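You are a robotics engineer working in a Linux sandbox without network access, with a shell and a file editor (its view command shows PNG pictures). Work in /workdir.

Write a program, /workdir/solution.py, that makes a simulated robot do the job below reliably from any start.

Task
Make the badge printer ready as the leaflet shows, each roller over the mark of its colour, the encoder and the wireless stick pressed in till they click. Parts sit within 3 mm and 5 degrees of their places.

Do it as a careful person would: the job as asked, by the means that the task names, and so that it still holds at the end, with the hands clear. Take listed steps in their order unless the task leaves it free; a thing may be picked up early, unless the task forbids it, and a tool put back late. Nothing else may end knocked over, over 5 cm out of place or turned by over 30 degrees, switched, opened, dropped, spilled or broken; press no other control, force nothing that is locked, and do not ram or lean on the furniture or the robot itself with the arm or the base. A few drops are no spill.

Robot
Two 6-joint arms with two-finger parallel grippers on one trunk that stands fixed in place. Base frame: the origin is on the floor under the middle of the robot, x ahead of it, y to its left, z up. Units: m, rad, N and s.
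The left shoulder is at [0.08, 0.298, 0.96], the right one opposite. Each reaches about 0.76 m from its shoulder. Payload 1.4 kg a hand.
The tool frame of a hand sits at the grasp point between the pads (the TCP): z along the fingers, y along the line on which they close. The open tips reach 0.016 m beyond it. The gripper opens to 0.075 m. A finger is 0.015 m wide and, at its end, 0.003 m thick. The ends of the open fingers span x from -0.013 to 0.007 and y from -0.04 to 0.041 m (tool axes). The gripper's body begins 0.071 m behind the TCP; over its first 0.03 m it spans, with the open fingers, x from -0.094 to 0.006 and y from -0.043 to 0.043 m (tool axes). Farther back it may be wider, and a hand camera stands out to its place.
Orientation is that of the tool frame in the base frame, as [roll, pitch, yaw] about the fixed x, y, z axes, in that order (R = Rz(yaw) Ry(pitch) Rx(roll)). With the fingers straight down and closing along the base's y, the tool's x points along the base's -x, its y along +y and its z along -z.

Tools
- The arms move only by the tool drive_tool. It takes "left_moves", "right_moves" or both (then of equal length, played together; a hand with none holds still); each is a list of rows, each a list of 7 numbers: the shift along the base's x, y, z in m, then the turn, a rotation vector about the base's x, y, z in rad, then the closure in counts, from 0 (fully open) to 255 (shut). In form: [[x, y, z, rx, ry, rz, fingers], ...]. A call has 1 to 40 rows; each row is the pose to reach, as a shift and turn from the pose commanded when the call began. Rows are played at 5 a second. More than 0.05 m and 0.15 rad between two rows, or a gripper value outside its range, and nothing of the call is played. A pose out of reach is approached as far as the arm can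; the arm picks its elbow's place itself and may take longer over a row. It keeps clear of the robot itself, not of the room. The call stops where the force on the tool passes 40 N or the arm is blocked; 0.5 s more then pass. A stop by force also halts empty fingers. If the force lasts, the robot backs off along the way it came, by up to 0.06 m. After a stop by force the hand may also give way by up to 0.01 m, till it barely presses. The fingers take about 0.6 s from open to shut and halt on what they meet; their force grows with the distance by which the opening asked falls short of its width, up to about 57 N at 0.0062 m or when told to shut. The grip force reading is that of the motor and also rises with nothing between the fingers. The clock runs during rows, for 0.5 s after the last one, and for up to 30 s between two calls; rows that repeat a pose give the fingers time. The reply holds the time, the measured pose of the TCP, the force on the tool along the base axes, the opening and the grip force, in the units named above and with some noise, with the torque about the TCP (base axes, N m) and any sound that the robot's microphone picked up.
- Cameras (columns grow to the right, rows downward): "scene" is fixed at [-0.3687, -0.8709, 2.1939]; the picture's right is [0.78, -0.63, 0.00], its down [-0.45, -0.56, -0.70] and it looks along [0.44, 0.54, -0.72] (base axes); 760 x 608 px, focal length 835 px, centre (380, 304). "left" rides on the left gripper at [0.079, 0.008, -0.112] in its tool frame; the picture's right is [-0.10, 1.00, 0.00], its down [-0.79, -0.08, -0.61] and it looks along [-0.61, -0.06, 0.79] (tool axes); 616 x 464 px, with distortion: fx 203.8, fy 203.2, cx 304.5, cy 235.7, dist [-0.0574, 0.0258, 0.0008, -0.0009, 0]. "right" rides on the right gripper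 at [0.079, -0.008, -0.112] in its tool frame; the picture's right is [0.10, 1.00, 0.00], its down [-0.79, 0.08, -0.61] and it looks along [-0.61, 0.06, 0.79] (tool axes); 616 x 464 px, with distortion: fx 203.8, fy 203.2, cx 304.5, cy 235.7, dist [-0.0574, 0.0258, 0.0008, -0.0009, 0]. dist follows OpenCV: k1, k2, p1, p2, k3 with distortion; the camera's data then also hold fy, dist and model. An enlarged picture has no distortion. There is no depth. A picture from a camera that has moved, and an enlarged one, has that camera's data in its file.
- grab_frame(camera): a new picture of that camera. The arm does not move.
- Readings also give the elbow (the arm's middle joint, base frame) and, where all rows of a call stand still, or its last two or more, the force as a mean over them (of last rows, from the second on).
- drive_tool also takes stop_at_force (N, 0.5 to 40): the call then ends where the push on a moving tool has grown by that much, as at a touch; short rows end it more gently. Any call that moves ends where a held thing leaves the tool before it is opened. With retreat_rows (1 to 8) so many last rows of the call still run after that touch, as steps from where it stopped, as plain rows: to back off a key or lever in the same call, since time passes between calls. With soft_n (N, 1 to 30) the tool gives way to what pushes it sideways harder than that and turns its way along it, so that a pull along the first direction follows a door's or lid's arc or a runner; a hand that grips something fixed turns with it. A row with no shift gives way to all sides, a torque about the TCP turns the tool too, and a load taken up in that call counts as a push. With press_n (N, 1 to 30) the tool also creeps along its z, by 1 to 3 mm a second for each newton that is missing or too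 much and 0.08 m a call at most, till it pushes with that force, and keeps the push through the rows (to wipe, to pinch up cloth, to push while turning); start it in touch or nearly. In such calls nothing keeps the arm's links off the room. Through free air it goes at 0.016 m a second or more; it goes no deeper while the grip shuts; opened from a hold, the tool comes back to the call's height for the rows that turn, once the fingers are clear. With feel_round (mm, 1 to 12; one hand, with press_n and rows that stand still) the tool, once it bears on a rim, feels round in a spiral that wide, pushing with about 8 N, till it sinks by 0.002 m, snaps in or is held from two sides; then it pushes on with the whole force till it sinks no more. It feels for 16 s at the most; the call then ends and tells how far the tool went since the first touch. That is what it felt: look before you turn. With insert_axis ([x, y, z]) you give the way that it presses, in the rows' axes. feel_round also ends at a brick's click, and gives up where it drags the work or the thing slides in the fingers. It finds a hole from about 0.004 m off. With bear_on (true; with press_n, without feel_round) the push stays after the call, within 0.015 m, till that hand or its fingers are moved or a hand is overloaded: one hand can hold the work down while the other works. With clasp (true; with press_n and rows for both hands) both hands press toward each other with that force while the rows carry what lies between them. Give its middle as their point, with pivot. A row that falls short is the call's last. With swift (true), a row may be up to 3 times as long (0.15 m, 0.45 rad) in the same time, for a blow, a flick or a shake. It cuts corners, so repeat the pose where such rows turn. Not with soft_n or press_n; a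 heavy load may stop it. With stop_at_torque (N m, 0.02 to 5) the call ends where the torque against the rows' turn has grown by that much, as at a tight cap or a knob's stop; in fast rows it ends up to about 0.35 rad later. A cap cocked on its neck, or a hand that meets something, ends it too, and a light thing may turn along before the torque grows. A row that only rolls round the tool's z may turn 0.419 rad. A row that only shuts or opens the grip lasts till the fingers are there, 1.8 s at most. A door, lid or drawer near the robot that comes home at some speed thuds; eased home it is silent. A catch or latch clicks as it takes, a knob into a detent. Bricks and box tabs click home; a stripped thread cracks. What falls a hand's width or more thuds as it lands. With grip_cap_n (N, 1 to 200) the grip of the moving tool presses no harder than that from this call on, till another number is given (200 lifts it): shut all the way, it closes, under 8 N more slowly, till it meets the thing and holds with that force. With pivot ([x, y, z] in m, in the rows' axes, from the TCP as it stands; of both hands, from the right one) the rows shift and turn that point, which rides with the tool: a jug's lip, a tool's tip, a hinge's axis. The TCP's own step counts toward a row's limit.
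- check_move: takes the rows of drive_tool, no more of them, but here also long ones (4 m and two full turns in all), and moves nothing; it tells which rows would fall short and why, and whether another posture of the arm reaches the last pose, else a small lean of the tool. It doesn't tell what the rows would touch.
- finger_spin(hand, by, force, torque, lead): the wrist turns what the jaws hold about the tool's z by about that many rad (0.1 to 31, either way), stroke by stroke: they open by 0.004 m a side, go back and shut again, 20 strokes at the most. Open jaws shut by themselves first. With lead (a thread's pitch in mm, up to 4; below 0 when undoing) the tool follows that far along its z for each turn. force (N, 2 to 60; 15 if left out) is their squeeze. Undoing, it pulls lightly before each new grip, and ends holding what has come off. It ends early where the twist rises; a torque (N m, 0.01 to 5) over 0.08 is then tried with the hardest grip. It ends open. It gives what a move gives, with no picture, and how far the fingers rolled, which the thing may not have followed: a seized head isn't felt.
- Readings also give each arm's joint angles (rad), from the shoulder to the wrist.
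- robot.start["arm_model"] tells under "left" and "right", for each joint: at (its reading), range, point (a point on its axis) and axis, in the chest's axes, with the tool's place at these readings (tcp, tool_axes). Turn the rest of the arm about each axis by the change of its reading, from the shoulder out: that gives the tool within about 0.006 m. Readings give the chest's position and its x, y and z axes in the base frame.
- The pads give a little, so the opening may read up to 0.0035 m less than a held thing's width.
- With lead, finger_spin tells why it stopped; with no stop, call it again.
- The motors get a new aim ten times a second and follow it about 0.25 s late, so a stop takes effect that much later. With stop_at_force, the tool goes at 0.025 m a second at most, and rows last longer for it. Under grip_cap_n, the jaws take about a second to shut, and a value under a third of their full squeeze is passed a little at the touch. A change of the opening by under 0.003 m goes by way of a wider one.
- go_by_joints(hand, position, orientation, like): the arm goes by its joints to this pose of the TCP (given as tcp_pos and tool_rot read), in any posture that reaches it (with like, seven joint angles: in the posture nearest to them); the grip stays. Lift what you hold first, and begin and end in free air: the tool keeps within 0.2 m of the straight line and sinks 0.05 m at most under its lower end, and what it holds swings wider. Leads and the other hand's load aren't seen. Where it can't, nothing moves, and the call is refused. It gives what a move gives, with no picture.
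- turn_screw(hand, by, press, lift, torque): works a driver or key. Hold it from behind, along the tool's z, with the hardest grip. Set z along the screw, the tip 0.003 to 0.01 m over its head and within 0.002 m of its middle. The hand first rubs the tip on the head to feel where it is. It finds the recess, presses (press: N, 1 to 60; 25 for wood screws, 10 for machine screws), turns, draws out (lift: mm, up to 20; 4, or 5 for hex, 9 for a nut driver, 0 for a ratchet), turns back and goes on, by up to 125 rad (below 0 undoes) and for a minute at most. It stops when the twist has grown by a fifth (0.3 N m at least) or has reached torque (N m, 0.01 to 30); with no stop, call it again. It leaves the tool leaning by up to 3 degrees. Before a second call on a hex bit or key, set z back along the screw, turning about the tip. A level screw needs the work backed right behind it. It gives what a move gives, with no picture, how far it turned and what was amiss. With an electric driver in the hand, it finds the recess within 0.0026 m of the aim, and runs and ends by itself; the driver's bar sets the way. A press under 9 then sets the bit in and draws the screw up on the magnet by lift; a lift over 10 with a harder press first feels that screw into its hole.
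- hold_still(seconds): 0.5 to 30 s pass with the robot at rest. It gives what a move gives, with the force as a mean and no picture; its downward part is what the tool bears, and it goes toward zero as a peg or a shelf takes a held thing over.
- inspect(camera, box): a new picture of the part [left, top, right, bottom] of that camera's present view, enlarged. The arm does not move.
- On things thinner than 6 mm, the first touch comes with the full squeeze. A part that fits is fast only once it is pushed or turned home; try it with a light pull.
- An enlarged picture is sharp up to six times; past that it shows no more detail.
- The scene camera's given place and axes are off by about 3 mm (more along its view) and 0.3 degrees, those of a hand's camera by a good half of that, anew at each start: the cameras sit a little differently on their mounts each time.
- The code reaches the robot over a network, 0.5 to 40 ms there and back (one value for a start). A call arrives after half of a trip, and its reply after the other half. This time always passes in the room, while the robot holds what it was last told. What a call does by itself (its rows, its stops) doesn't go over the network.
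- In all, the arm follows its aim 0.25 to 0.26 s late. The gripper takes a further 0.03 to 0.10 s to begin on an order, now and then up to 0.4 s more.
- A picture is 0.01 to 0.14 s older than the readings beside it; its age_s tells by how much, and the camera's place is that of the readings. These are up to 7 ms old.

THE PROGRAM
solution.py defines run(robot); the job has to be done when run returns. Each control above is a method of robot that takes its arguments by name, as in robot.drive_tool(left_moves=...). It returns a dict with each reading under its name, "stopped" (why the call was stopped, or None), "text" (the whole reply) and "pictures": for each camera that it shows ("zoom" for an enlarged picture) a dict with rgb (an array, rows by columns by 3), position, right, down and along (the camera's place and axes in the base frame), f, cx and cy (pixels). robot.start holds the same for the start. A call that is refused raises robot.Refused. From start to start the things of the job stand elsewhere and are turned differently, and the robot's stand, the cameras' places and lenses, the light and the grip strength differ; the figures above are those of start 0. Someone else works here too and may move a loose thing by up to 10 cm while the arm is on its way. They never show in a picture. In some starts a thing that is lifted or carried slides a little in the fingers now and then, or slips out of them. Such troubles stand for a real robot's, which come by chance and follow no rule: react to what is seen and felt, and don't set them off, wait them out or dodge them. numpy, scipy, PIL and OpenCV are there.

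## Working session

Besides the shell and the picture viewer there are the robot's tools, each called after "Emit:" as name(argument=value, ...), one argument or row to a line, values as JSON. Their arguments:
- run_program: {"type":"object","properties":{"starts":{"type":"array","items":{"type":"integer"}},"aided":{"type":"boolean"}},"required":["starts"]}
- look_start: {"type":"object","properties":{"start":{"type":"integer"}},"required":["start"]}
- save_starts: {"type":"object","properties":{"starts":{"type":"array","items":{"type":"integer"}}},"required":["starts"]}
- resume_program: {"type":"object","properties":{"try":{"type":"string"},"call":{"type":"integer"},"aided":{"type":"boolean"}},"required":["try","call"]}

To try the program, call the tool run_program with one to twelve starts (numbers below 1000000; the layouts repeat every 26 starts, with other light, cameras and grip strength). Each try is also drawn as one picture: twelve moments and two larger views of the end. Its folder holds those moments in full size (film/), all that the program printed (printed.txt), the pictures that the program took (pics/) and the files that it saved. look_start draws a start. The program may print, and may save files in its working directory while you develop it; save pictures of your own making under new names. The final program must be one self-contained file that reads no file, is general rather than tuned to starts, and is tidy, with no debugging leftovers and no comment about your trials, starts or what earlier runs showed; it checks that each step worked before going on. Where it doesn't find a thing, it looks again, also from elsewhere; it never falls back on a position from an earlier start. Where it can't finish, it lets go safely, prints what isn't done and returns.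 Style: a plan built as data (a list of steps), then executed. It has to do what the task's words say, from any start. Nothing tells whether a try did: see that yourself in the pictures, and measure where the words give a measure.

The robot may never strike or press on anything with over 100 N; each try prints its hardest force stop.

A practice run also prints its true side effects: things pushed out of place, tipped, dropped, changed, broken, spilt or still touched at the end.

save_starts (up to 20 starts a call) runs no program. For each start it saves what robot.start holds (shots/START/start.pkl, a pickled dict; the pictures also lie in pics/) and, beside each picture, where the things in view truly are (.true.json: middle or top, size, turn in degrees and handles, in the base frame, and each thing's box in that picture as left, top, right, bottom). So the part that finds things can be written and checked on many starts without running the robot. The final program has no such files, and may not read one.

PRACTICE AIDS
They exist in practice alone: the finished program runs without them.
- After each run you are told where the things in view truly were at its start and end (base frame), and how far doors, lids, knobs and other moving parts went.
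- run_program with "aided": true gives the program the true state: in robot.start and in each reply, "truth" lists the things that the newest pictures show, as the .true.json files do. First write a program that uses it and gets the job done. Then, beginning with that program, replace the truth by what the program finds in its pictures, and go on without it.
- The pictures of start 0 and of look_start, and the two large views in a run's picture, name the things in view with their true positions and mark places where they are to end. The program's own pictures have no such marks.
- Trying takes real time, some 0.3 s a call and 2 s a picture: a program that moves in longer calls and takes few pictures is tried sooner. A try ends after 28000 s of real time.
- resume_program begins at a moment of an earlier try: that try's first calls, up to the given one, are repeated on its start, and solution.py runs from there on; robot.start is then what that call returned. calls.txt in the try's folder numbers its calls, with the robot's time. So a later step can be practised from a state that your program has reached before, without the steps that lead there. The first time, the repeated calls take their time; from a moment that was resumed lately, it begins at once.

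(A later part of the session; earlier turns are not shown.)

```bash
cd /workdir/dev; cat src/e_motion.py
```

```text
# ---------------------------------------------------------------- what is known, and how well

JITTER = spread(0.15, 0.08)


class Belief:
    """The doubts about the arms' errors and about the things' poses, as one covariance."""

    def __init__(self):
        self.covariance, self.slots = np.zeros((0, 0)), {}

    def renew(self, member, covariance):
        """Gives a member a doubt of its own, unrelated to the others."""
        if member not in self.slots:
            size = len(self.covariance)
            self.slots[member] = np.arange(size, size + len(covariance))
            self.covariance = np.pad(self.covariance, (0, len(covariance)))
        self.fade(member, 0.0, covariance)

    def fade(self, member, keep, covariance):
        """Keeps a share of a member's last unknowns, and adds new doubt to them."""
        slots = self.slots[member][-len(covariance):]
        self.covariance[slots] *= np.reshape(keep, (-1, 1))
        self.covariance[:, slots] *= keep
        self.covariance[np.ix_(slots, slots)] += covariance

    def tie(self, thing, carrier):
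        """Adds to a thing's doubt that of the thing which carries it."""
        mixing = np.eye(len(self.covariance))
        mixing[np.ix_(self.slots[thing], self.slots[carrier])] = adjoint(inv(thing.pose) @ carrier.pose)
        self.covariance = mixing @ self.covariance @ mixing.T

    def effects(self, arm, pose, thing=None):
        """How the unknowns move a pose, or the thing at it, in its own axes, as an arm's camera sees it."""
        rows = np.zeros((6, len(self.covariance)))
        rows[:, self.slots[arm]] = -adjoint(inv(pose)) @ arm.effects()
        if thing:
            rows[:, self.slots[thing]] = np.eye(6)
        return rows

    def doubt(self, arm, pose, thing=None):
        rows = self.effects(arm, pose, thing)
        return rows @ self.covariance @ rows.T + JITTER

    def learn(self, arm, thing, fit):
        """Takes in a fit that began from the present pose and doubt of a thing."""
        doubt = self.doubt(arm, thing.pose, thing)
        gain = self.covariance @ self.effects(arm, thing.pose, thing).T @ inv(doubt)
        self.covariance -= gain @ (doubt - inv(inv(doubt) + fit.information)) @ gain.T
        self.covariance = (self.covariance + self.covariance.T) / 2
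        seen, noise = inv(arm.tool) @ fit.pose, JITTER @ inv(doubt) @ offset(thing.pose, fit.pose)
        for rest in (0, noise):
            step = gain @ (offset(thing.pose, arm.tool @ seen) - rest)
            for member, slots in self.slots.items():
                member.correct(step[slots])


# ---------------------------------------------------------------- moving an arm

# Each joint sticks until its aim leads by some angle, and its link has some play against its motor.
STICKING = np.array([0.48, 1.55, 0.95, 0.75, 0.85, 0.9]) * DEG
PLAY = np.array([0.13, 0.06, 0.06, 0.07, 0.12, 0.08]) * DEG
SCATTER = np.array([0.1, 0.2, 0.22, 0.16, 0.14, 0.16]) * DEG
LEAST_STEP = 0.1 * DEG
STIFFNESS = np.array([80.0, 80, 80, 11, 11, 11])
FOLDED = np.array([50, 0, 100, 68, 0, 0]) * DEG
LEAST_BEND, LEANS = 16 * DEG, np.arange(0, 30, 0.25) * DEG
LEFT_OVER = spread(0.9, 0.22)
GRIP_FORCE = 30
LIFT = 0.035


def directions(steps):
    """The way that each joint goes in each step; a run too short to be made counts as standing still."""
    runs = np.cumsum(np.diff(steps >= 0, axis=0, prepend=True), axis=0)
    totals = np.array([np.bincount(run, step)[run] for run, step in zip(runs.T, steps.T)]).T
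    return np.sign(totals) * (np.abs(totals) > LEAST_STEP)


class Trouble(Exception):
    """Something did not come off, but may be tried again."""


class Lost(Trouble):
    """A part is neither in the hand nor where it should be."""


class Stuck(Exception):
    """There is no way to go on."""


class Arm:
    """An arm with its camera. Joint angles are those of the links, short of their constant errors."""

    def __init__(self, robot, name, belief):
        self.robot, self.name, self.side, self.belief = robot, name, SIDES[name], belief
        self.shoulder = frame(SHOULDER * (1, self.side, 1))
        self.aim = self.reading(robot.start)
        self.motors = postures(self.side, self.aim)
        self.lens, self.grey = robot.start["pictures"][name], None
        self.mount = inv(self.aim) @ camera_pose(self.lens)
        self.sticking, self.sag = STICKING.copy(), np.zeros(6)
        self.gap = self.opening = self.grip = FULL_GAP
        self.held = self.hold = self.first_hold = self.hold_doubt = self.lack = None
        self.heard, self.angles, self.adrift, self.setbacks = "", robot.start[name + "_joint angles"], False, []
        # Six errors each: the shoulder's pose, the joints' zeros, what is left at the tool, the links' play.
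        self.errors = np.zeros(24)
        belief.renew(self, np.diag(np.r_[np.diag(spread(4, 0.5)), np.full(6, 2 * DEG) ** 2, np.diag(LEFT_OVER), PLAY ** 2]))
        self.correct(0)

    def call(self, control, **arguments):
        try:
            return getattr(self.robot, control)(**arguments)
        except self.robot.Refused as refusal:
            raise Trouble(f"{control} was refused: {refusal}") from refusal

    def reading(self, reply):
        return frame(reply[self.name + "_tcp_pos"], from_angles(reply[self.name + "_tool_rot"]))

    def correct(self, step):
        self.errors += step
        self.root = self.shoulder @ nudge(self.errors[:6]) @ inv(self.shoulder)
        self.joints = self.motors + self.errors[18:]
        self.tool = self.frames(self.joints)[-1]
        if self.held:
            self.held.pose = self.tool @ self.hold

    def frames(self, joints):
        frames = [self.root @ pose for pose in links(self.side, joints + self.errors[6:12])]
        return frames[:6] + [frames[6] @ nudge(self.errors[12:18])]

    def joints_for(self, tools):
        return postures(self.side, inv(self.root) @ tools @ inv(nudge(self.errors[12:18]))) - self.errors[6:12]

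    def effects(self):
        frames = self.frames(self.joints)
        return np.c_[adjoint(self.shoulder), twists(frames), adjoint(frames[-1]), twists(frames)]

    def take_in(self, reply, brisk=False):
        """Follows the readings. The further the arm has gone, the less is known about its small errors."""
        motors = postures(self.side, self.reading(reply))
        keep = np.repeat([np.exp(-norm(motors - self.motors) / (60 * DEG)), 0.0 if brisk else 0.65], 6)
        self.errors[12:] *= keep
        self.belief.fade(self, keep, np.diag((1 - keep ** 2) * np.r_[np.diag(LEFT_OVER), PLAY ** 2]))
        self.motors, self.gap = motors, max(reply[self.name + "_finger_gap"], 0.0)
        self.heard, self.angles = self.heard + reply["text"], reply[self.name + "_joint angles"]
        self.correct(0)

    # -- seeing

    def body(self):
        return [(fingers(round(self.gap / MM)), self.tool), (HAND_BODY, self.tool)]

    def picture(self, box):
        picture = self.call("inspect", camera=self.name, box=[int(v) for v in box])["pictures"]["zoom"]
        return View(picture, self.tool @ self.mount, self.grey)

    def picture_of(self, points, margin=12):
        """An enlarged picture that holds some points."""
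        local = carry(inv(self.tool @ self.mount), points)
        slopes = local[:, :2] / np.maximum(local[:, 2:], 0.03)
        pixels = slopes * self.lens["f"] + (self.lens["cx"], self.lens["cy"])
        size = np.array(self.lens["rgb"].shape[1::-1])
        low, high = np.clip([pixels.min(0) - margin, pixels.max(0) + margin], 0.1 * size, 0.9 * size)
        half = max(np.max((high - low) / size), 0.18) * size / 2
        middle = np.clip((low + high) / 2, half, size - half)
        return self.picture([*(middle - half), *(middle + half)])

    def find_fingers(self):
        """Finds out how the camera sits on the hand."""
        shape = fingers(round(self.gap / MM))
        view = self.picture_of(carry(self.tool, shape.corners[shape.corners[:, 2] > -0.02]), 25)
        fit = align([view], shape, self.tool, 2 * spread(1.7, 0.05), [(HAND_BODY, self.tool)])
        if fit.quality > 0.25:
            self.mount = inv(fit.pose) @ self.tool @ self.mount

    # -- keeping clear

    def room(self, joints, gap, obstacles, load=None, least=0.0):
        """For some postures, the share of their wanted room that the hand, its load, the wrist and the forearm have."""
        frames, hand = self.frames(joints), hand_balls(round(gap / MM))
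        if load is not None:
            hand = np.r_[hand, np.c_[load, np.zeros((len(load), 2))]]
        pieces = {6: hand, 3: WRIST_BALLS, 2: FOREARM_BALLS}
        points = np.concatenate([carry_each(frames[link], balls[:, :3]) for link, balls in pieces.items()], -2)
        balls = np.concatenate(list(pieces.values()))
        return room(points, balls[:, 3], np.maximum(balls[:, 4], least), obstacles + [(BOARD, np.eye(4))])

    def reach(self, tool):
        """The posture for a pose of the tool, which leans outward if that is needed to keep the elbow bent."""
        place, joints = tool[:3, 3], self.joints_for(tool)
        if joints[2] < LEAST_BEND:
            axis = unit(np.cross(self.shoulder[:3, 3] - place, tool[:3, :3] @ TOOL_OFFSET))
            leaning = self.joints_for(np.array([frame(place, turn(lean * axis) @ tool[:3, :3]) for lean in LEANS]))
            joints = leaning[np.argmax(np.minimum(leaning[:, 2], LEAST_BEND))]
        return np.clip(joints, JOINT_LOW + 2.5 * DEG, JOINT_HIGH - 2.5 * DEG)

    def line(self, start, end):
        """Postures along a straight line of the tool."""
        way = np.r_[end[:3, 3] - start[:3, 3], unturn(end[:3, :3] @ start[:3, :3].T)]
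        shares = np.linspace(0, 1, int(norm(way[:3]) / 0.005) + 2)
        return np.array([self.reach(frame(start[:3, 3] + s * way[:3], turn(s * way[3:]) @ start[:3, :3])) for s in shares])

    def travel(self, goal, obstacles):
        """Goes up, across and down to a pose of the tool, no higher than it takes to keep clear."""
        if self.adrift:
            self.find_aim()
        load = carry(self.hold, self.held.outline) if self.held else None
        gap = max(self.gap, self.opening)
        points = np.r_[hand_balls(round(gap / MM))[:, :3], np.zeros((0, 3)) if load is None else load]
        routes = []
        for level, fold in [(z, 0) for z in np.arange(0.77, 0.94, 0.02)] + [(z, f) for z in (0.86, 0.92, 1.0) for f in (0, 0.3, 0.6, 1)]:
            up, down = (self.line(pose, shifted(pose, UP * max(level - carry(pose, points)[:, 2].min(), 0)))
                        for pose in (self.tool, goal))
            stops = np.array([up[-1], up[-1], down[-1], down[-1]])
            stops[1:3, 1:5] += fold * (FOLDED[1:5] - stops[1:3, 1:5])
            across = np.concatenate([np.linspace(a, b, int(norm(b - a) / 0.04) + 2) for a, b in zip(stops, stops[1:])])
            routes.append((self.room(across, gap, obstacles, load, 0.025).min(), np.r_[up, across, down[::-1]]))
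            if routes[-1][0] >= 1:
                break
        share, route = max(routes, key=lambda option: option[0])
        if share < 0.1:
            raise Trouble("there is no free way")
        self.follow(route, 0.028)
        self.adapt()

    def fold(self, obstacles):
        folded = FOLDED * (self.side, 1, 1, 1, 1, 1)
        if norm(self.joints - folded) > 0.1:
            self.travel(self.frames(folded)[-1], obstacles)

    # -- driving

    def go_to(self, pose):
        """Goes through free air to a pose as the readings give it."""
        self.call("go_by_joints", hand=self.name, position=pose[:3, 3].tolist(), orientation=to_angles(pose),
                  like=list(self.angles))
        self.aim, self.adrift = pose, False
        self.take_in(self.call("hold_still", seconds=0.8), brisk=True)

    def find_aim(self):
        """A stop leaves the motors' aim unknown; this sets it anew, a little higher up."""
        self.follow(self.line(self.tool, shifted(self.tool, UP * LIFT)), 0.008)
        with suppress(Trouble):
            self.go_to(self.aim)

    def drive(self, aims, brisk=False, **options):
        """Plays aims for the motors, in as many rows and calls as that takes."""
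        poses = [self.aim]
        for pose in links(self.side, np.array(aims))[-1]:
            start, way = poses[-1], offset(poses[-1], pose)
            count = int(max(norm(way[:3]) / 0.045, norm(way[3:]) / 0.12)) + 1
            poses += [start @ nudge(way * k / count) for k in range(1, count)] + [pose]
        closure = int(round(255 * (1 - self.opening / FULL_GAP)))
        poses = poses[1:]
        while poses:
            rows = np.array([[*(pose[:3, 3] - self.aim[:3, 3]), *unturn(pose[:3, :3] @ self.aim[:3, :3].T)] for pose in poses[:40]])
            rows = rows[np.maximum.accumulate(norm(rows[:, 3:], axis=1)) < 2.0]
            reply = self.call("drive_tool", **{self.name + "_moves": [row + [closure] for row in rows.tolist()]}, **options)
            self.aim, poses = poses[len(rows) - 1], poses[len(rows):]
            stop = reply["stopped"] or ("out of reach" in reply["text"] and "the arm fell short")
            if stop:
                self.aim, self.adrift, poses, brisk = self.reading(reply), True, [], True
            self.take_in(reply, brisk)
        if self.held and (self.gap < 0.5 * self.grip or "left the tool" in reply["text"]):
            raise Lost("it slipped out of the fingers")
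        if stop:
            raise Trouble(stop)

    def bearing(self, joints, force):
        """The lead of the aim with which the hand's load, or else its pads, can push with some force."""
        frames = self.frames(joints)
        point = carry(frames[-1] @ self.hold, self.held.shape.middle) if self.held else carry(frames[-1], PAD)
        return twists(frames).T @ np.r_[force, np.cross(point, force)] / STIFFNESS

    def follow(self, route, pace, push=None, urge=0.0):
        """Goes along postures at some metres a row, leading each joint by its friction, and relaxes there.

        It may push with some force at the end. Tells by how much each joint fell short."""
        places = links(self.side, route)[-1][:, :3, 3]
        lengths = np.maximum(norm(np.diff(places, axis=0), axis=1), 0.25 * norm(np.diff(route, axis=0), axis=1))
        marks = np.r_[0, np.cumsum(lengths + 1e-9)]
        count = int(marks[-1] / pace + 2 + 2 * (marks[-1] > 2 * pace))
        speeds = np.minimum(np.minimum(np.arange(1, count + 1) / 2, np.arange(count, 0, -1) ** 1.5 / 6), 1)
        path = np.array([np.interp(np.cumsum(speeds) / speeds.sum() * marks[-1], marks, joint) for joint in route.T]).T
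        ways = directions(np.diff(path, axis=0, prepend=[self.joints]))
        motors, aims = self.motors, []
        for joints, way in zip(path, ways):
            motors = np.where(way, joints - self.errors[18:], motors)
            reach = norm((links(self.side, joints)[-1] - self.shoulder)[:2, 3])
            rest = motors + self.sag - (0, 0.6 * DEG * reach, 0, 0, 0, 0)
            if self.held:
                rest = rest + self.bearing(joints, UP * self.held.weight)
            aims.append(rest + way * (self.sticking * (1, 0.3 + 1.72 * reach, 1, 1, 1, 1) + urge))
        aims += aims[-1:] * 2
        if push is not None:
            aims += [aims[-1] + share * self.bearing(path[-1], push) for share in (0.3, 0.6, 0.85, 1, 1, 1, 0.5)]
        self.drive(aims + [rest], pace > 0.015)
        short = np.clip((motors - self.motors) * ways[-1], -0.6 * DEG, 0.6 * DEG)
        self.lack = (short + urge * np.abs(ways[-1]), ways[-1], pace < 0.015)
        return short

    def adapt(self):
        """Learns friction and sag from the last move, which met nothing."""
        needed, way, slow = self.lack
        self.sag = np.clip(self.sag + 0.2 * needed * way, -0.6 * DEG, 0.6 * DEG)
        self.sticking = np.clip(self.sticking + 0.15 * needed * slow, 0.6 * STICKING, 1.6 * STICKING)

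    def glide(self, goal):
        self.follow(self.line(self.tool, goal), 0.008)
        self.adapt()

    def drag(self, goal, force):
        """Glides to a pose while the fingertips push with some force."""
        sag, self.sag = self.sag, self.sag + self.bearing(self.joints, force)
        try:
            self.follow(self.line(self.tool, goal), 0.004)
        finally:
            self.sag = sag

    def motions(self, focus):
        """How each joint moves a frame on the tool, in that frame's axes."""
        return adjoint(inv(self.tool @ focus)) @ twists(self.frames(self.joints))

    def settle(self, goal, focus, measure, tries=4):
        """Brings a frame on the tool near a pose, by some measure of the miss, moving as few joints as will do."""
        urge = np.zeros(6)
        for _ in range(tries):
            miss, effects = measure @ offset(self.tool @ focus, goal), measure @ self.motions(focus)
            options = []
            for chosen in product((0, 1), repeat=6):
                used = effects * chosen
                step = np.linalg.solve(used.T @ used + np.eye(6) / (4 * DEG) ** 2, used.T @ miss)
                if np.all(np.abs(step[np.flatnonzero(chosen)]) > LEAST_STEP):
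                    options.append((np.sum((miss - used @ step) ** 2) + np.sum((used * SCATTER) ** 2), step))
            step = min(options, key=lambda option: option[0])[1]
            if norm(miss) < 1 or not step.any():
                break
            urge += 0.35 * self.follow(np.array([self.joints, self.joints + step]), 0.005, urge=urge)
            self.adapt()

    def set_fingers(self, opening):
        self.opening = opening
        self.drive([postures(self.side, self.aim)] * (3 if opening else 7), grip_cap_n=GRIP_FORCE)
```

```bash
cd /workdir/dev; cat src/g_find.py; cat devlog.py
```

```text
# ---------------------------------------------------------------- finding things

CELL = 1.5 * MM
# Circles just inside, on and just outside the encoder's ring, for some places that its middle may have.
RINGS = np.array([[(x, y, 20) + radius * spin(2, np.arange(24) * np.pi / 12)[:, :3, 0] for radius in (3.4, 5.4, 7.4)]
                  for x, y in product(np.linspace(-3, 3, 13), repeat=2)]) * MM


def rectangles(view, height, half, paints, covered, near=None, count=3):
    """The likeliest poses of a level rectangle of some paints at some height, outside some shapes and perhaps near a place."""
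    colours = cv2.GaussianBlur(view.soft, (0, 0), 0.9)
    tints = tint(colours) - view.grey
    like = np.max([likeness(tints, PAINT_NAMES.index(paint), 0.55) for paint in paints], 0).astype(np.float32)
    for shape, pose in covered:
        pixels, depth = view.project(carry(pose, shape.corners))
        if np.sum(depth > 0.03) > 2:
            cv2.fillConvexPoly(like, cv2.convexHull(pixels[depth > 0.03].astype(np.int32)), 0)
    like[[0, -1]] = like[:, [0, -1]] = 0
    layers = np.dstack([np.log(colours + 6), like])
    eye, along = view.pose[:3, 3], view.rays(view.size[None] / 2)[0]
    middle, cells = (eye + along * (eye[2] - height) / max(-along[2], 0.6), 440) if near is None else (near, 190)
    lens = np.array([[view.f, 0, view.centre[0]], [0, view.f, view.centre[1]], [0, 0, 1]])
    grid = np.array([[CELL, 0, -CELL * cells / 2], [0, CELL, -CELL * cells / 2], [0, 0, 0], [0, 0, 1]])
    sides = np.round(np.array(half) / CELL).astype(int)
    slack, found = 3 + 2 * (sides.max() > 22), []
    for yaw in np.linspace(0, np.pi / 2, 9 + sides.max() // 5, endpoint=False):
        plane = flat(*middle[:2], height, yaw) @ grid
        top = cv2.warpPerspective(layers, lens @ (inv(view.pose) @ plane)[:3], (cells, cells),
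                                  flags=cv2.INTER_LINEAR | cv2.WARP_INVERSE_MAP, borderMode=cv2.BORDER_REPLICATE)
        across, down = (cv2.transform(cv2.Sobel(top, -1, *order) ** 2, np.array([[1.0, 1, 1, 0]])) for order in ((1, 0), (0, 1)))
        upright = cv2.dilate(across / (across + 8 * down + 0.12), np.ones((1, slack)))
        level = cv2.dilate(down / (down + 8 * across + 0.12), np.ones((slack, 1)))
        for quarter, (a, b) in enumerate((sides, sides[::-1])):
            walls, floors = cv2.blur(upright, (1, 2 * b - 1)) + 0.1, cv2.blur(level, (2 * a - 1, 1)) + 0.1
            score = np.roll(walls, a, 1) * np.roll(walls, -a, 1) * np.roll(floors, b, 0) * np.roll(floors, -b, 0)
            score = np.sqrt(score) * cv2.blur(top[..., 3], (2 * a - 1, 2 * b - 1)) ** 2
            for _ in range(count):
                _, best, _, (u, v) = cv2.minMaxLoc(score)
                cv2.circle(score, (u, v), int(min(a, b)), 0, -1)
                found.append((best, flat(*(plane @ (u, v, 1))[:3], yaw + quarter * np.pi / 2)))
    chosen = []
    for score, pose in sorted(found, key=lambda option: -option[0]):
        steps = [offset(other, pose) for _, other in chosen]
        if score > 0.08 and all(norm(step[:2]) > min(half) or abs(np.sin(step[5])) > 0.5 for step in steps):
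            chosen.append((score, pose))
            if len(chosen) == count:
                break
    return chosen


def guesses(view, shape, faces, floor, covered, near):
    """Poses at which a shape may rest at some height in a view, each with its promise from 0 to 1."""
    lopsided = any(norm(centre[:2]) > MM for centre, *_ in faces)
    for centre, half, paints, stance in faces:
        bottom = carry(stance, shape.corners)[:, 2].min()
        for score, pose in rectangles(view, floor - bottom + centre[2], half, paints, covered, near):
            for flip in (np.eye(4), HALF_TURN)[:1 + lopsided]:
                yield min(score / 0.55, 1) ** 0.4, pose @ flip @ frame(-centre) @ stance


def ring_sign(view, pose, others):
    """How much a view speaks for or against the ring being on top of the encoder at a pose; nil where that is hidden."""
    points = carry(pose, RINGS)
    rays = points[len(points) // 2, 1] - view.pose[:3, 3]
    bare = cast(others, view.pose[:3, 3], unit(rays))[0] > norm(rays, axis=1)
    if unit(rays).mean(0) @ pose[:3, 2] > -0.3 or np.mean(bare & view.holds(view.project(rays + view.pose[:3, 3])[0], 3)) < 0.75:
        return 0
    inner, ring, outer = view.sample(view.project(points)[0]).sum(-1).swapaxes(0, 1)
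    return 3 if np.median(1 - ring / (np.minimum(inner, outer) + 1), 1).max() > 0.08 else -1


def limits(across, along, height, tilt, yaw):
    return np.array([across * MM, along * MM, height * MM, tilt * DEG, tilt * DEG, yaw * DEG])


def half_turns(seat, pose):
    return HALF_TURN if np.trace((inv(seat) @ pose)[:2, :2]) < 0 else np.eye(4)


def level_doubt(mm, degrees, pose=np.eye(4)):
    """The doubt about something that stands on the table, in the axes of its pose."""
    axes = adjoint(frame(rotation=pose[:3, :3]))
    return axes.T @ np.diag(limits(mm, mm, 0.3, 0.1, degrees) ** 2) @ axes


def clash(thing, pose, other):
    """Whether a thing at some pose would be where another is."""
    relative = inv(other.pose) @ pose
    return any(first.bulk.gap(carry(step, second.core)).min() < -0.004
               for first, second, step in ((other, thing, relative), (thing, other, inv(relative))))


SURPRISE, VAGUE = spread(3.5, 0.6), 12 * MM
# What a part may rest on near where it fell: the height, the doubt that this adds, and the odds.
FLOORS = [(TABLE, 0, 1.0), (TABLE + 0.01, spread(8, 12), 0.8), (TABLE + (DECK + 5) * MM, spread(8, 12), 0.8)]
# The things that are easiest to tell come first, and are then kept out of the search for the others.
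SEARCH_ORDER = ["roller rest", "ribbon cassette", "hood", "stick stand", "card weight", "encoder", "feed roller",
                "cleaning roller", "wireless stick", "hopper lid", "hopper", "card stack", "catcher"]
# Rounds of looking: for the left and the right hand x, y, z, then the angles of hand_rotation in degrees.
# The first two cover the table, the third shows what lies behind the printer.
LOOKOUTS = [
    [(0.49, 0.42, 1.05, 0, 35), (0.49, -0.14, 1.05, 0, 35)],
    [(0.36, 0.42, 1.02, 0, 14), (0.36, -0.14, 1.02, 0, 14)],
    [(0.6, 0.32, 0.99, 0, 28, 90), (0.59, -0.18, 0.99, 0, 30, -90)],
    [(0.52, 0.22, 1.0, -10, 26), (0.48, -0.36, 1.0, -10, 26)],
    [(0.47, 0.56, 1.0, 15, 26), (0.47, -0.02, 1.0, 15, 26)],
    [(0.36, 0.26, 0.98, 0, 14), (0.34, -0.34, 0.98, 0, 14)],
    [(0.33, 0.56, 0.98, 15, 14), (0.33, 0.0, 0.98, 15, 14)],
]
WHOLE, HALVES = [108, 10, 508, 310], ([50, 30, 350, 255], [266, 30, 566, 255])


class Bench:
    """The arms, the things on the table, and all that has to do with seeing them."""

    def __init__(self, robot):
        self.belief = Belief()
        self.arms = [Arm(robot, name, self.belief) for name in SIDES]
        self.printer, self.leaflet = make_printer(), make_leaflet()
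        self.parts = {part.name: part for part in make_parts(self.printer)}
        self.holders = make_holders(self.parts)
        self.stock = [self.printer, self.leaflet, *self.holders, *self.parts.values()]
        self.fitted, self.ground = self.printer.load, np.zeros((0, 2))

    def things(self, but=None):
        return [thing for thing in self.stock if thing.pose is not None and thing is not but]

    def scene(self, *but):
        return [(thing.shape, thing.pose) for thing in self.things() if thing not in but]

    def scene_for(self, part):
        """The other things as they will stand when it is a part's turn."""
        poses = {thing: thing.pose for thing in self.things()}
        for earlier in takewhile(lambda other: other is not part, self.parts.values()):
            poses[earlier] = poses[earlier.base] @ earlier.place
        return [(thing.shape, pose) for thing, pose in poses.items() if thing is not part]

    def blocks(self, but=None):
        return [(thing.shape if thing is self.leaflet else thing.block, thing.pose) for thing in self.things(but)]

    def holder_of(self, part):
        return next((holder for holder in self.holders if part in holder.load), None)

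    def loose(self):
        """The things that stand on the table by themselves, in the order of the search."""
        return sorted((thing for thing in self.stock[2:] if thing not in self.fitted and not self.holder_of(thing)),
                      key=lambda thing: SEARCH_ORDER.index(thing.name))

    def put(self, thing, pose, doubt, carrier=None):
        thing.pose = pose
        self.belief.renew(thing, doubt)
        if carrier:
            self.belief.tie(thing, carrier)

    def forget(self, thing):
        for each in (thing, *thing.load):
            each.pose, each.merit = None, 0.0

    def observe(self, arm, view, thing, widely=True):
        """Takes in what a picture from an arm's present pose tells about a thing; gives the merit of that."""
        view.pose = arm.tool @ arm.mount
        shape, others = thing.loaded()[0], self.scene(thing, *thing.load) + arm.body()
        doubt = self.belief.doubt(arm, thing.pose, thing)
        vague = np.diag(doubt)[:3].max() > VAGUE ** 2
        fit = (align_widely if vague else align)([view], shape, thing.pose, doubt, others)
        if vague and fit.merit < FAIR:
            return 0.0
        if widely and 0 < fit.quality < 0.55:
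            to_thing = adjoint(inv(thing.pose) @ arm.tool)
            wider = align([view], shape, thing.pose, doubt + to_thing @ SURPRISE @ to_thing.T, others)
            if wider.quality > max(fit.quality + 0.1, 0.35) and wider.count > 6:
                self.belief.fade(arm, 1.0, np.pad(SURPRISE, (0, 6)))
                fit = wider
        if fit.quality < 0.3 or fit.count < 6:
            return 0.0
        self.belief.learn(arm, thing, fit)
        return fit.merit

    def in_sight(self, arm, thing):
        """Whether the other things and the hand leave half of a thing open to an arm's camera."""
        eye = (arm.tool @ arm.mount)[:3, 3]
        rays = carry(thing.pose, thing.core) - eye
        return np.mean(cast(self.scene(thing, *thing.load) + arm.body(), eye, unit(rays))[0] > norm(rays, axis=1)) > 0.5

    def propped(self, thing, pose):
        """Whether a thing at some pose would be close to another that may bear it."""
        return any(other.bulk.gap(carry(inv(other.pose) @ pose, thing.outline)).min() < 0.008 for other in self.things(thing))

    def sightings(self, arm, view, thing):
        """The places in a view where a thing may be, each as merit, guess, its doubt, fit, and the things in the way."""
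        view.pose = arm.tool @ arm.mount
        shape, faces = thing.loaded()
        sure = [(other.shape, other.pose) for other in self.things(thing)
                if (self.holder_of(other) or other).merit >= SURE and other not in thing.load]
        areas = [(*FLOORS[0], sure, None)] + [(*floor, [], thing.fell_at) for floor in FLOORS if thing.fell_at is not None]
        for floor, looseness, odds, covered, near in areas:
            for promise, guess in guesses(view, shape, faces, floor, covered + arm.body()[:1], near):
                ray, rough = unit(carry(inv(guess), view.pose[:3, 3])), np.zeros((6, 6))
                rough[:3, :3] = (np.eye(3) - np.outer(ray, ray)) / (4 * MM) ** 2
                rough[3:, 3:] = np.outer(guess[2, :3], guess[2, :3]) / (4 * DEG) ** 2
                unseen = level_doubt(40, 30, guess) + looseness
                fit = align([view], shape, guess, inv(inv(self.belief.doubt(arm, guess) + unseen) + rough), sure + arm.body())
                rivals = [other for other in [self.printer] + (self.loose() if floor == TABLE else [])
                          if other is not thing and other.pose is not None and clash(thing, fit.pose, other)]
                if floor == TABLE or self.propped(thing, fit.pose):
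                    yield odds * promise * fit.merit / thing.crispness, guess, unseen, fit, rivals

    def search(self, views, thing, least):
        """Takes the best sighting of a thing, if that is better than the last and than any other at its place."""
        options = [(*sighting, arm, view) for arm, view in views for sighting in self.sightings(arm, view, thing)]
        for merit, guess, unseen, fit, rivals, arm, view in sorted(options, key=lambda o: -o[0] * thing.credit(o[3].pose)):
            credit = thing.credit(fit.pose)
            if merit > least and credit * merit > max([thing.merit] + [other.merit + (other is self.printer) for other in rivals]):
                for other in rivals:
                    self.forget(other)
                self.put(thing, guess, unseen)
                self.belief.learn(arm, thing, fit)
                for part, place in thing.load.items():
                    self.put(part, thing.pose @ place, level_doubt(1, 1), thing)
                thing.merit = credit * max([merit] + [self.observe(*other, thing) for other in views if other[1] is not view])
                return

    def search_leaflet(self, views):
        """Tries the leaflet at places behind the printer."""
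        for arm, view in views:
            view.pose = arm.tool @ arm.mount
        others = self.scene(self.leaflet) + [piece for arm in self.arms for piece in arm.body()]
        fit = max((align([view for _, view in views], self.leaflet.shape, self.printer.pose @ flat(x, y, 0, yaw * DEG),
                         level_doubt(20, 4) + spread(1, 0.3), others)
                   for x, y, yaw in product((0.19, 0.24, 0.29), (-0.1, -0.05, 0, 0.05, 0.1), (-7, 7))),
                  key=lambda fit: fit.quality * fit.count)
        merit = fit.quality * fit.count / (fit.count + 15)
        if merit > self.leaflet.merit:
            self.put(self.leaflet, fit.pose, level_doubt(1, 0.1), self.printer)
            self.leaflet.merit = merit

    def study(self, views):
        """Looks in pictures from the arms' present poses for what is known, and then for all that is not sure."""
        for thing in [self.printer] + self.loose():
            if thing.pose is not None:
                thing.merit = max(thing.merit, *[thing.credit(thing.pose) * self.observe(arm, view, thing) for arm, view in views])
        if self.printer.merit < SURE:
            self.search(views, self.printer, FAIR)
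        if self.printer.pose is None:
            return
        self.printer.merit = 1.0
        if self.leaflet.merit < FAIR:
            self.search_leaflet(views)
        for least in (SURE, DOUBTFUL):
            for thing in self.loose():
                if thing.merit < SURE:
                    self.search(views, thing, least)
        for holder in self.holders:
            for part in holder.berths:
                if part in self.loose() and part.pose is not None and holder.pose is not None:
                    self.settle_in(part, holder)

    def settle_in(self, part, holder):
        """Counts a part that has dropped back into its holder as held by that again."""
        pose = holder.pose @ holder.berths[part]
        pose = pose @ half_turns(pose, part.pose)
        if part.misses < 2 and np.all(np.abs(offset(pose, part.pose)) < limits(7, 10, 7, 8, 8)):
            holder.load[part] = holder.berths[part]
            self.put(part, pose, level_doubt(1, 1), holder)

    def look_round(self, lookouts):
        goals = {arm: frame(row[:3], hand_rotation(*np.radians(row[3:]))) for arm, row in zip(self.arms, lookouts)}
        for arm in sorted(self.arms, key=lambda arm: arm.side * (arm.tool[1, 3] - goals[arm][1, 3])):
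            if arm.grey is None:
                arm.go_to(goals[arm])
                arm.grey = arm.picture(WHOLE).grey
                arm.find_fingers()
                arm.set_fingers(0)
            else:
                arm.opening = 0
                arm.travel(goals[arm], self.blocks())
        self.study([(arm, arm.picture(half)) for arm in self.arms for half in HALVES])

    def survey(self):
        """Looks from one place after another until all that is needed has been found."""
        for thing in self.loose():
            thing.merit = min(thing.merit, FAIR)
        for count, lookouts in enumerate(LOOKOUTS + LOOKOUTS[:2]):
            self.look_round(lookouts)
            needed = [self.printer] + [thing for thing in self.loose() if thing.load or thing not in self.holders]
            if count and all(thing.merit >= FAIR for thing in needed):
                break
        missing = [thing.name for thing in needed if thing.pose is None]
        if missing:
            raise Stuck("not found: " + ", ".join(missing))
        self.ground = np.concatenate([self.ground] + [carry(thing.pose, thing.block.corners)[:, :2] for thing in self.things()])

# ======== development only
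import pickle, time, traceback, sys
np.set_printoptions(precision=2,suppress=True,linewidth=200)
_out=open('log.txt','w'); say=print
def log(*a): say(*a,file=_out,flush=True)
def print(*a):
    if str(a[0]).startswith('Stopped'): log(traceback.format_exc()); say(traceback.format_exc()[-400:])
    log('SAY',*a); say('t%d'%LOG['time'],str(a[0])[:110])
SC=np.r_[[1/MM]*3,[1/DEG]*3]
LOG=dict(n=0,fits=[],moves=[],calls=0,time=0,rounds=[])
def f6(v): return '['+' '.join('%.1f'%x for x in v)+']'
def wrap(cls,name,after):
    old=getattr(cls,name)
    def new(self,*a,**k):
        r=old(self,*a,**k); after(self,r,*a,**k); return r
    setattr(cls,name,new)
wrap(Job,'__init__',lambda s,r,robot: LOG.update(job=s))
def _pic(self,r,box): LOG['n']+=1; r.n=LOG['n']
wrap(Arm,'picture',_pic)
_align=align
def align(views,shape,prior,cov,others=(),**k):
    fit=_align(views,shape,prior,cov,others,**k)
    who=sys._getframe(1); who=(who.f_back if who.f_code.co_name.startswith('<') else who).f_code.co_name
    if who in ('sightings','search_leaflet','max','align_widely'): return fit
    job=LOG['job']; names={id(t.shape):t.name for t in job.stock}; names[id(HAND_BODY)]='body'
    for g in range(77): names[id(fingers(g))]=g
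    nm=names.get(id(shape)) or next((h.name for h in job.holders if shape.solids[0] is h.shape.solids[0]),'?'); n=getattr(views[0],'n',0)
    if fit.count: log('    pic%d %s q%.2f n%d d%s sd%s'%(n,nm,fit.quality,fit.count,f6(offset(prior,fit.pose)*SC),f6(np.sqrt(np.diag(cov))*SC)))
    LOG['fits'].append(dict(n=n,name=nm,who=who,cam=views[0].pose,grey=views[0].grey,prior=prior,cov=cov,others=[(names.get(id(s)),T) for s,T in others],pose=fit.pose,q=fit.quality))
    return fit
_aw=align_widely
def align_widely(views,shape,prior,cov,others):
    fit=_aw(views,shape,prior,cov,others)
    if fit.count: log('    pic%d WIDE q%.2f n%d d%s sd%s'%(getattr(views[0],'n',0),fit.quality,fit.count,f6(offset(prior,fit.pose)*SC),f6(np.sqrt(np.diag(cov))*SC)))
    return fit
def _study(self,r,views):
    log('ROUND',[v.n for a,v in views],' '.join('%s%.2f'%(t.name.split()[-1][:4],t.merit) for t in self.stock if t.merit and t not in self.fitted))
    LOG['rounds'].append(dict(views=[dict(n=v.n,arm=a.name,cam=a.tool@a.mount,tool=a.tool,grey=a.grey,motors=a.motors,mount=a.mount) for a,v in views],poses={t.name:t.pose for t in self.things()}))
wrap(Bench,'study',_study)
wrap(Bench,'survey',lambda s,r: log('FOUND',', '.join('%s %s'%(t.name,f6([*t.pose[:2,3]/MM,heading(t.pose)/DEG])) for t in s.things())))
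_follow=Arm.follow
def follow(self,route,pace,push=None,urge=0.0):
    free=pace!=.004
    q0=self.joints.copy(); sag=self.sag.copy(); st=self.sticking.copy(); r=_follow(self,route,pace,push,urge)
    T=self.frames(route[-1])[-1]; way=np.sign(route[-1]-route[-2])
    LOG['moves'].append(dict(arm=self.name,q0=q0,want=route[-1],got=self.joints.copy(),motors=self.motors.copy(),way=way,sag=sag,st=st,free=free,pace=pace,held=self.held and self.held.name,n=LOG['n']))
    log('  %s p%d%s dq%s miss%s mm%s gap%.1f t%.0f c%d'%(self.name[0],pace/MM,'' if push is None else ' push%d'%-push[2],f6((route[-1]-q0)/DEG),f6((self.joints-route[-1])/DEG),f6((self.tool[:3,3]-T[:3,3])/MM),self.gap/MM,LOG['time'],LOG['calls']),
          'REL'+f6(offset(self.held.seat(),self.held.pose)*SC) if self.held and norm(self.held.pose[:2,3]-self.held.seat()[:2,3])<.03 else '')
    return r
Arm.follow=follow
def _call(self,reply,control,**k):
    LOG['calls']+=1; LOG['time']=reply.get('time',LOG['time'])
    x=[l for l in reply.get('text','').split('\n') if 'out of reach' in l or not l.startswith(('left','right','time','chest','stops so far'))]
    if control!='inspect' and (x or reply.get('stopped')): log('   !!',x)
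wrap(Arm,'call',_call)
wrap(Arm,'set_fingers',lambda s,r,o: log('  fingers %.1f -> %.1f'%(o/MM,s.gap/MM)))
_plan=plan_move
def plan_move(part,*a):
    t0=time.time(); m=_plan(part,*a)
    if m is None: log('PLAN',part.name,'none'); return m
    d=lambda T: 'tilt%d%s q%s'%(np.arccos(-T[2,2])/DEG+.5,'du'[int(T[2,0]>0)],np.round(m.arm.joints_for(T)/DEG).astype(int))
    sk=' skew%d/%d'%((np.arctan2(m.met[1,1],m.met[0,1])/DEG+45.5)%90-45,round(np.arcsin(m.met[2,1])/DEG)) if m.met_width!=m.held_width else ''
    log('PLAN',part.name,m.arm.name,'cost%.1f w%d gap %d%s'%(m.cost,m.met_width/MM+.5,m.gap/MM,sk),d(m.source.pose@m.met),'->',d(m.target.pose@m.held),'to',f6(m.target.pose[:3,3]*1000),'STAND'*int(m.target.pose[2,2]<.5),'c%d'%LOG['calls'],'%.1fs'%(time.time()-t0))
    return m
_rel=plan_release
def plan_release(arm,*a):
    s=_rel(arm,*a); log('RELEASE',s and 'cost%.1f gap%d drop%s at%s'%(s.costs[0],s.gaps[0]/MM,s.drop,f6([*s.pose[:2,3]/MM,heading(s.pose)/DEG])),'wanted',f6([*a[2][:2,3]/MM,heading(a[2])/DEG]))
    if a[3] and (s is None or s.drop is None): say('t%d'%LOG['time'],'regrasp',arm.held.name)
    return s
def _seated(self,r,arm,part):
    T=part.seat()@half_turns(part.seat(),part.pose); d=offset(T,part.pose)*SC; log('DONE',part.name,r,f6(d),'t%d'%LOG['time'])
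wrap(Job,'is_seated',_seated)
_run=run
def run(robot):
    try: _run(robot)
    except Exception: say(traceback.format_exc()[-600:])
    finally: pickle.dump({k:v for k,v in LOG.items() if k!='job'},open('log.pkl','wb'))
_shv=plan_shove
def plan_shove(part,*a):
    t0=time.time(); r=_shv(part,*a)
    if r is None: log('SHOVE none'); return r
    sh,arm,tool=r; T=part.pose@tool; E=part.pose@sh.poses[-1]
    log('SHOVE',part.name,arm.name,'side' if sh.depth else 'top','from',f6([*part.pose[:2,3]/MM,heading(part.pose)/DEG]),'to',f6([*E[:2,3]/MM,heading(E)/DEG]),'at',f6(sh.point/MM),'tilt%d'%(np.arccos(-T[2,2])/DEG),np.round(arm.joints_for(T)/DEG),'c%d'%LOG['calls'],'%.0fs'%(time.time()-t0))
    return r
wrap(Job,'shove',lambda s,r,part,*a: log('SHOVED',f6([*part.pose[:2,3]/MM,heading(part.pose)/DEG])))
# ---- snapshots for resuming
ARM_KEYS='aim motors lens grey mount sticking sag gap opening grip angles adrift errors'.split()
THING_KEYS='pose merit fell_at handled misses shoves skids refusals ring_signs absences'.split()
def snapshot(job):
    return dict(calls=LOG['calls'],cov=job.belief.covariance.copy(),slots={m.name:s for m,s in job.belief.slots.items()},ground=job.ground,
        arms={a.name:{k:copy(getattr(a,k)) for k in ARM_KEYS} for a in job.arms},
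        things={t.name:dict({k:copy(getattr(t,k)) for k in THING_KEYS if hasattr(t,k)},load={p.name:v for p,v in t.load.items()}) for t in job.stock})
def restore(job,s):
    by={m.name:m for m in job.stock+job.arms}
    job.belief.covariance,job.belief.slots,job.ground=s['cov'],{by[n]:v for n,v in s['slots'].items()},s['ground']
    for n,d in s['things'].items():
        t=by[n]; t.load.clear(); t.load.update({by[p]:v for p,v in d.pop('load').items()})
        if d.get('fell_at') is not None and hasattr(t,'fall'): t.pose=np.eye(4); t.fall()
        vars(t).update(d)
    for n,d in s['arms'].items(): vars(by[n]).update(d); by[n].correct(0)
_expose=Job.expose
def expose(self,part):
    if not any(a.held for a in self.arms): LOG.setdefault('snaps',{})[LOG['calls']]=dict(snapshot(self),part=part.name)
    return _expose(self,part)
Job.expose=expose
RESUME=None
def resume(robot):
    folder,call,first,last=RESUME
    class Dummy: start=pickle.load(open('/workdir/shots/0/start.pkl','rb'))
    job=Job(Dummy)
    for a in job.arms: a.robot=robot
    restore(job,pickle.load(open('/workdir/runs/%s/log.pkl'%folder,'rb'))['snaps'][call]); LOG['calls']=call
    try:
        for _,action,*arguments in PLAN[first:last]: action(job,*arguments)
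    except (Trouble,Stuck) as t: print('Stopped',t)
    job.withdraw()
def run(robot):
    try: (resume if RESUME else _run)(robot)
    except Exception: say(traceback.format_exc()[-600:])
    finally: pickle.dump({k:v for k,v in LOG.items() if k!='job'},open('log.pkl','wb'))
```

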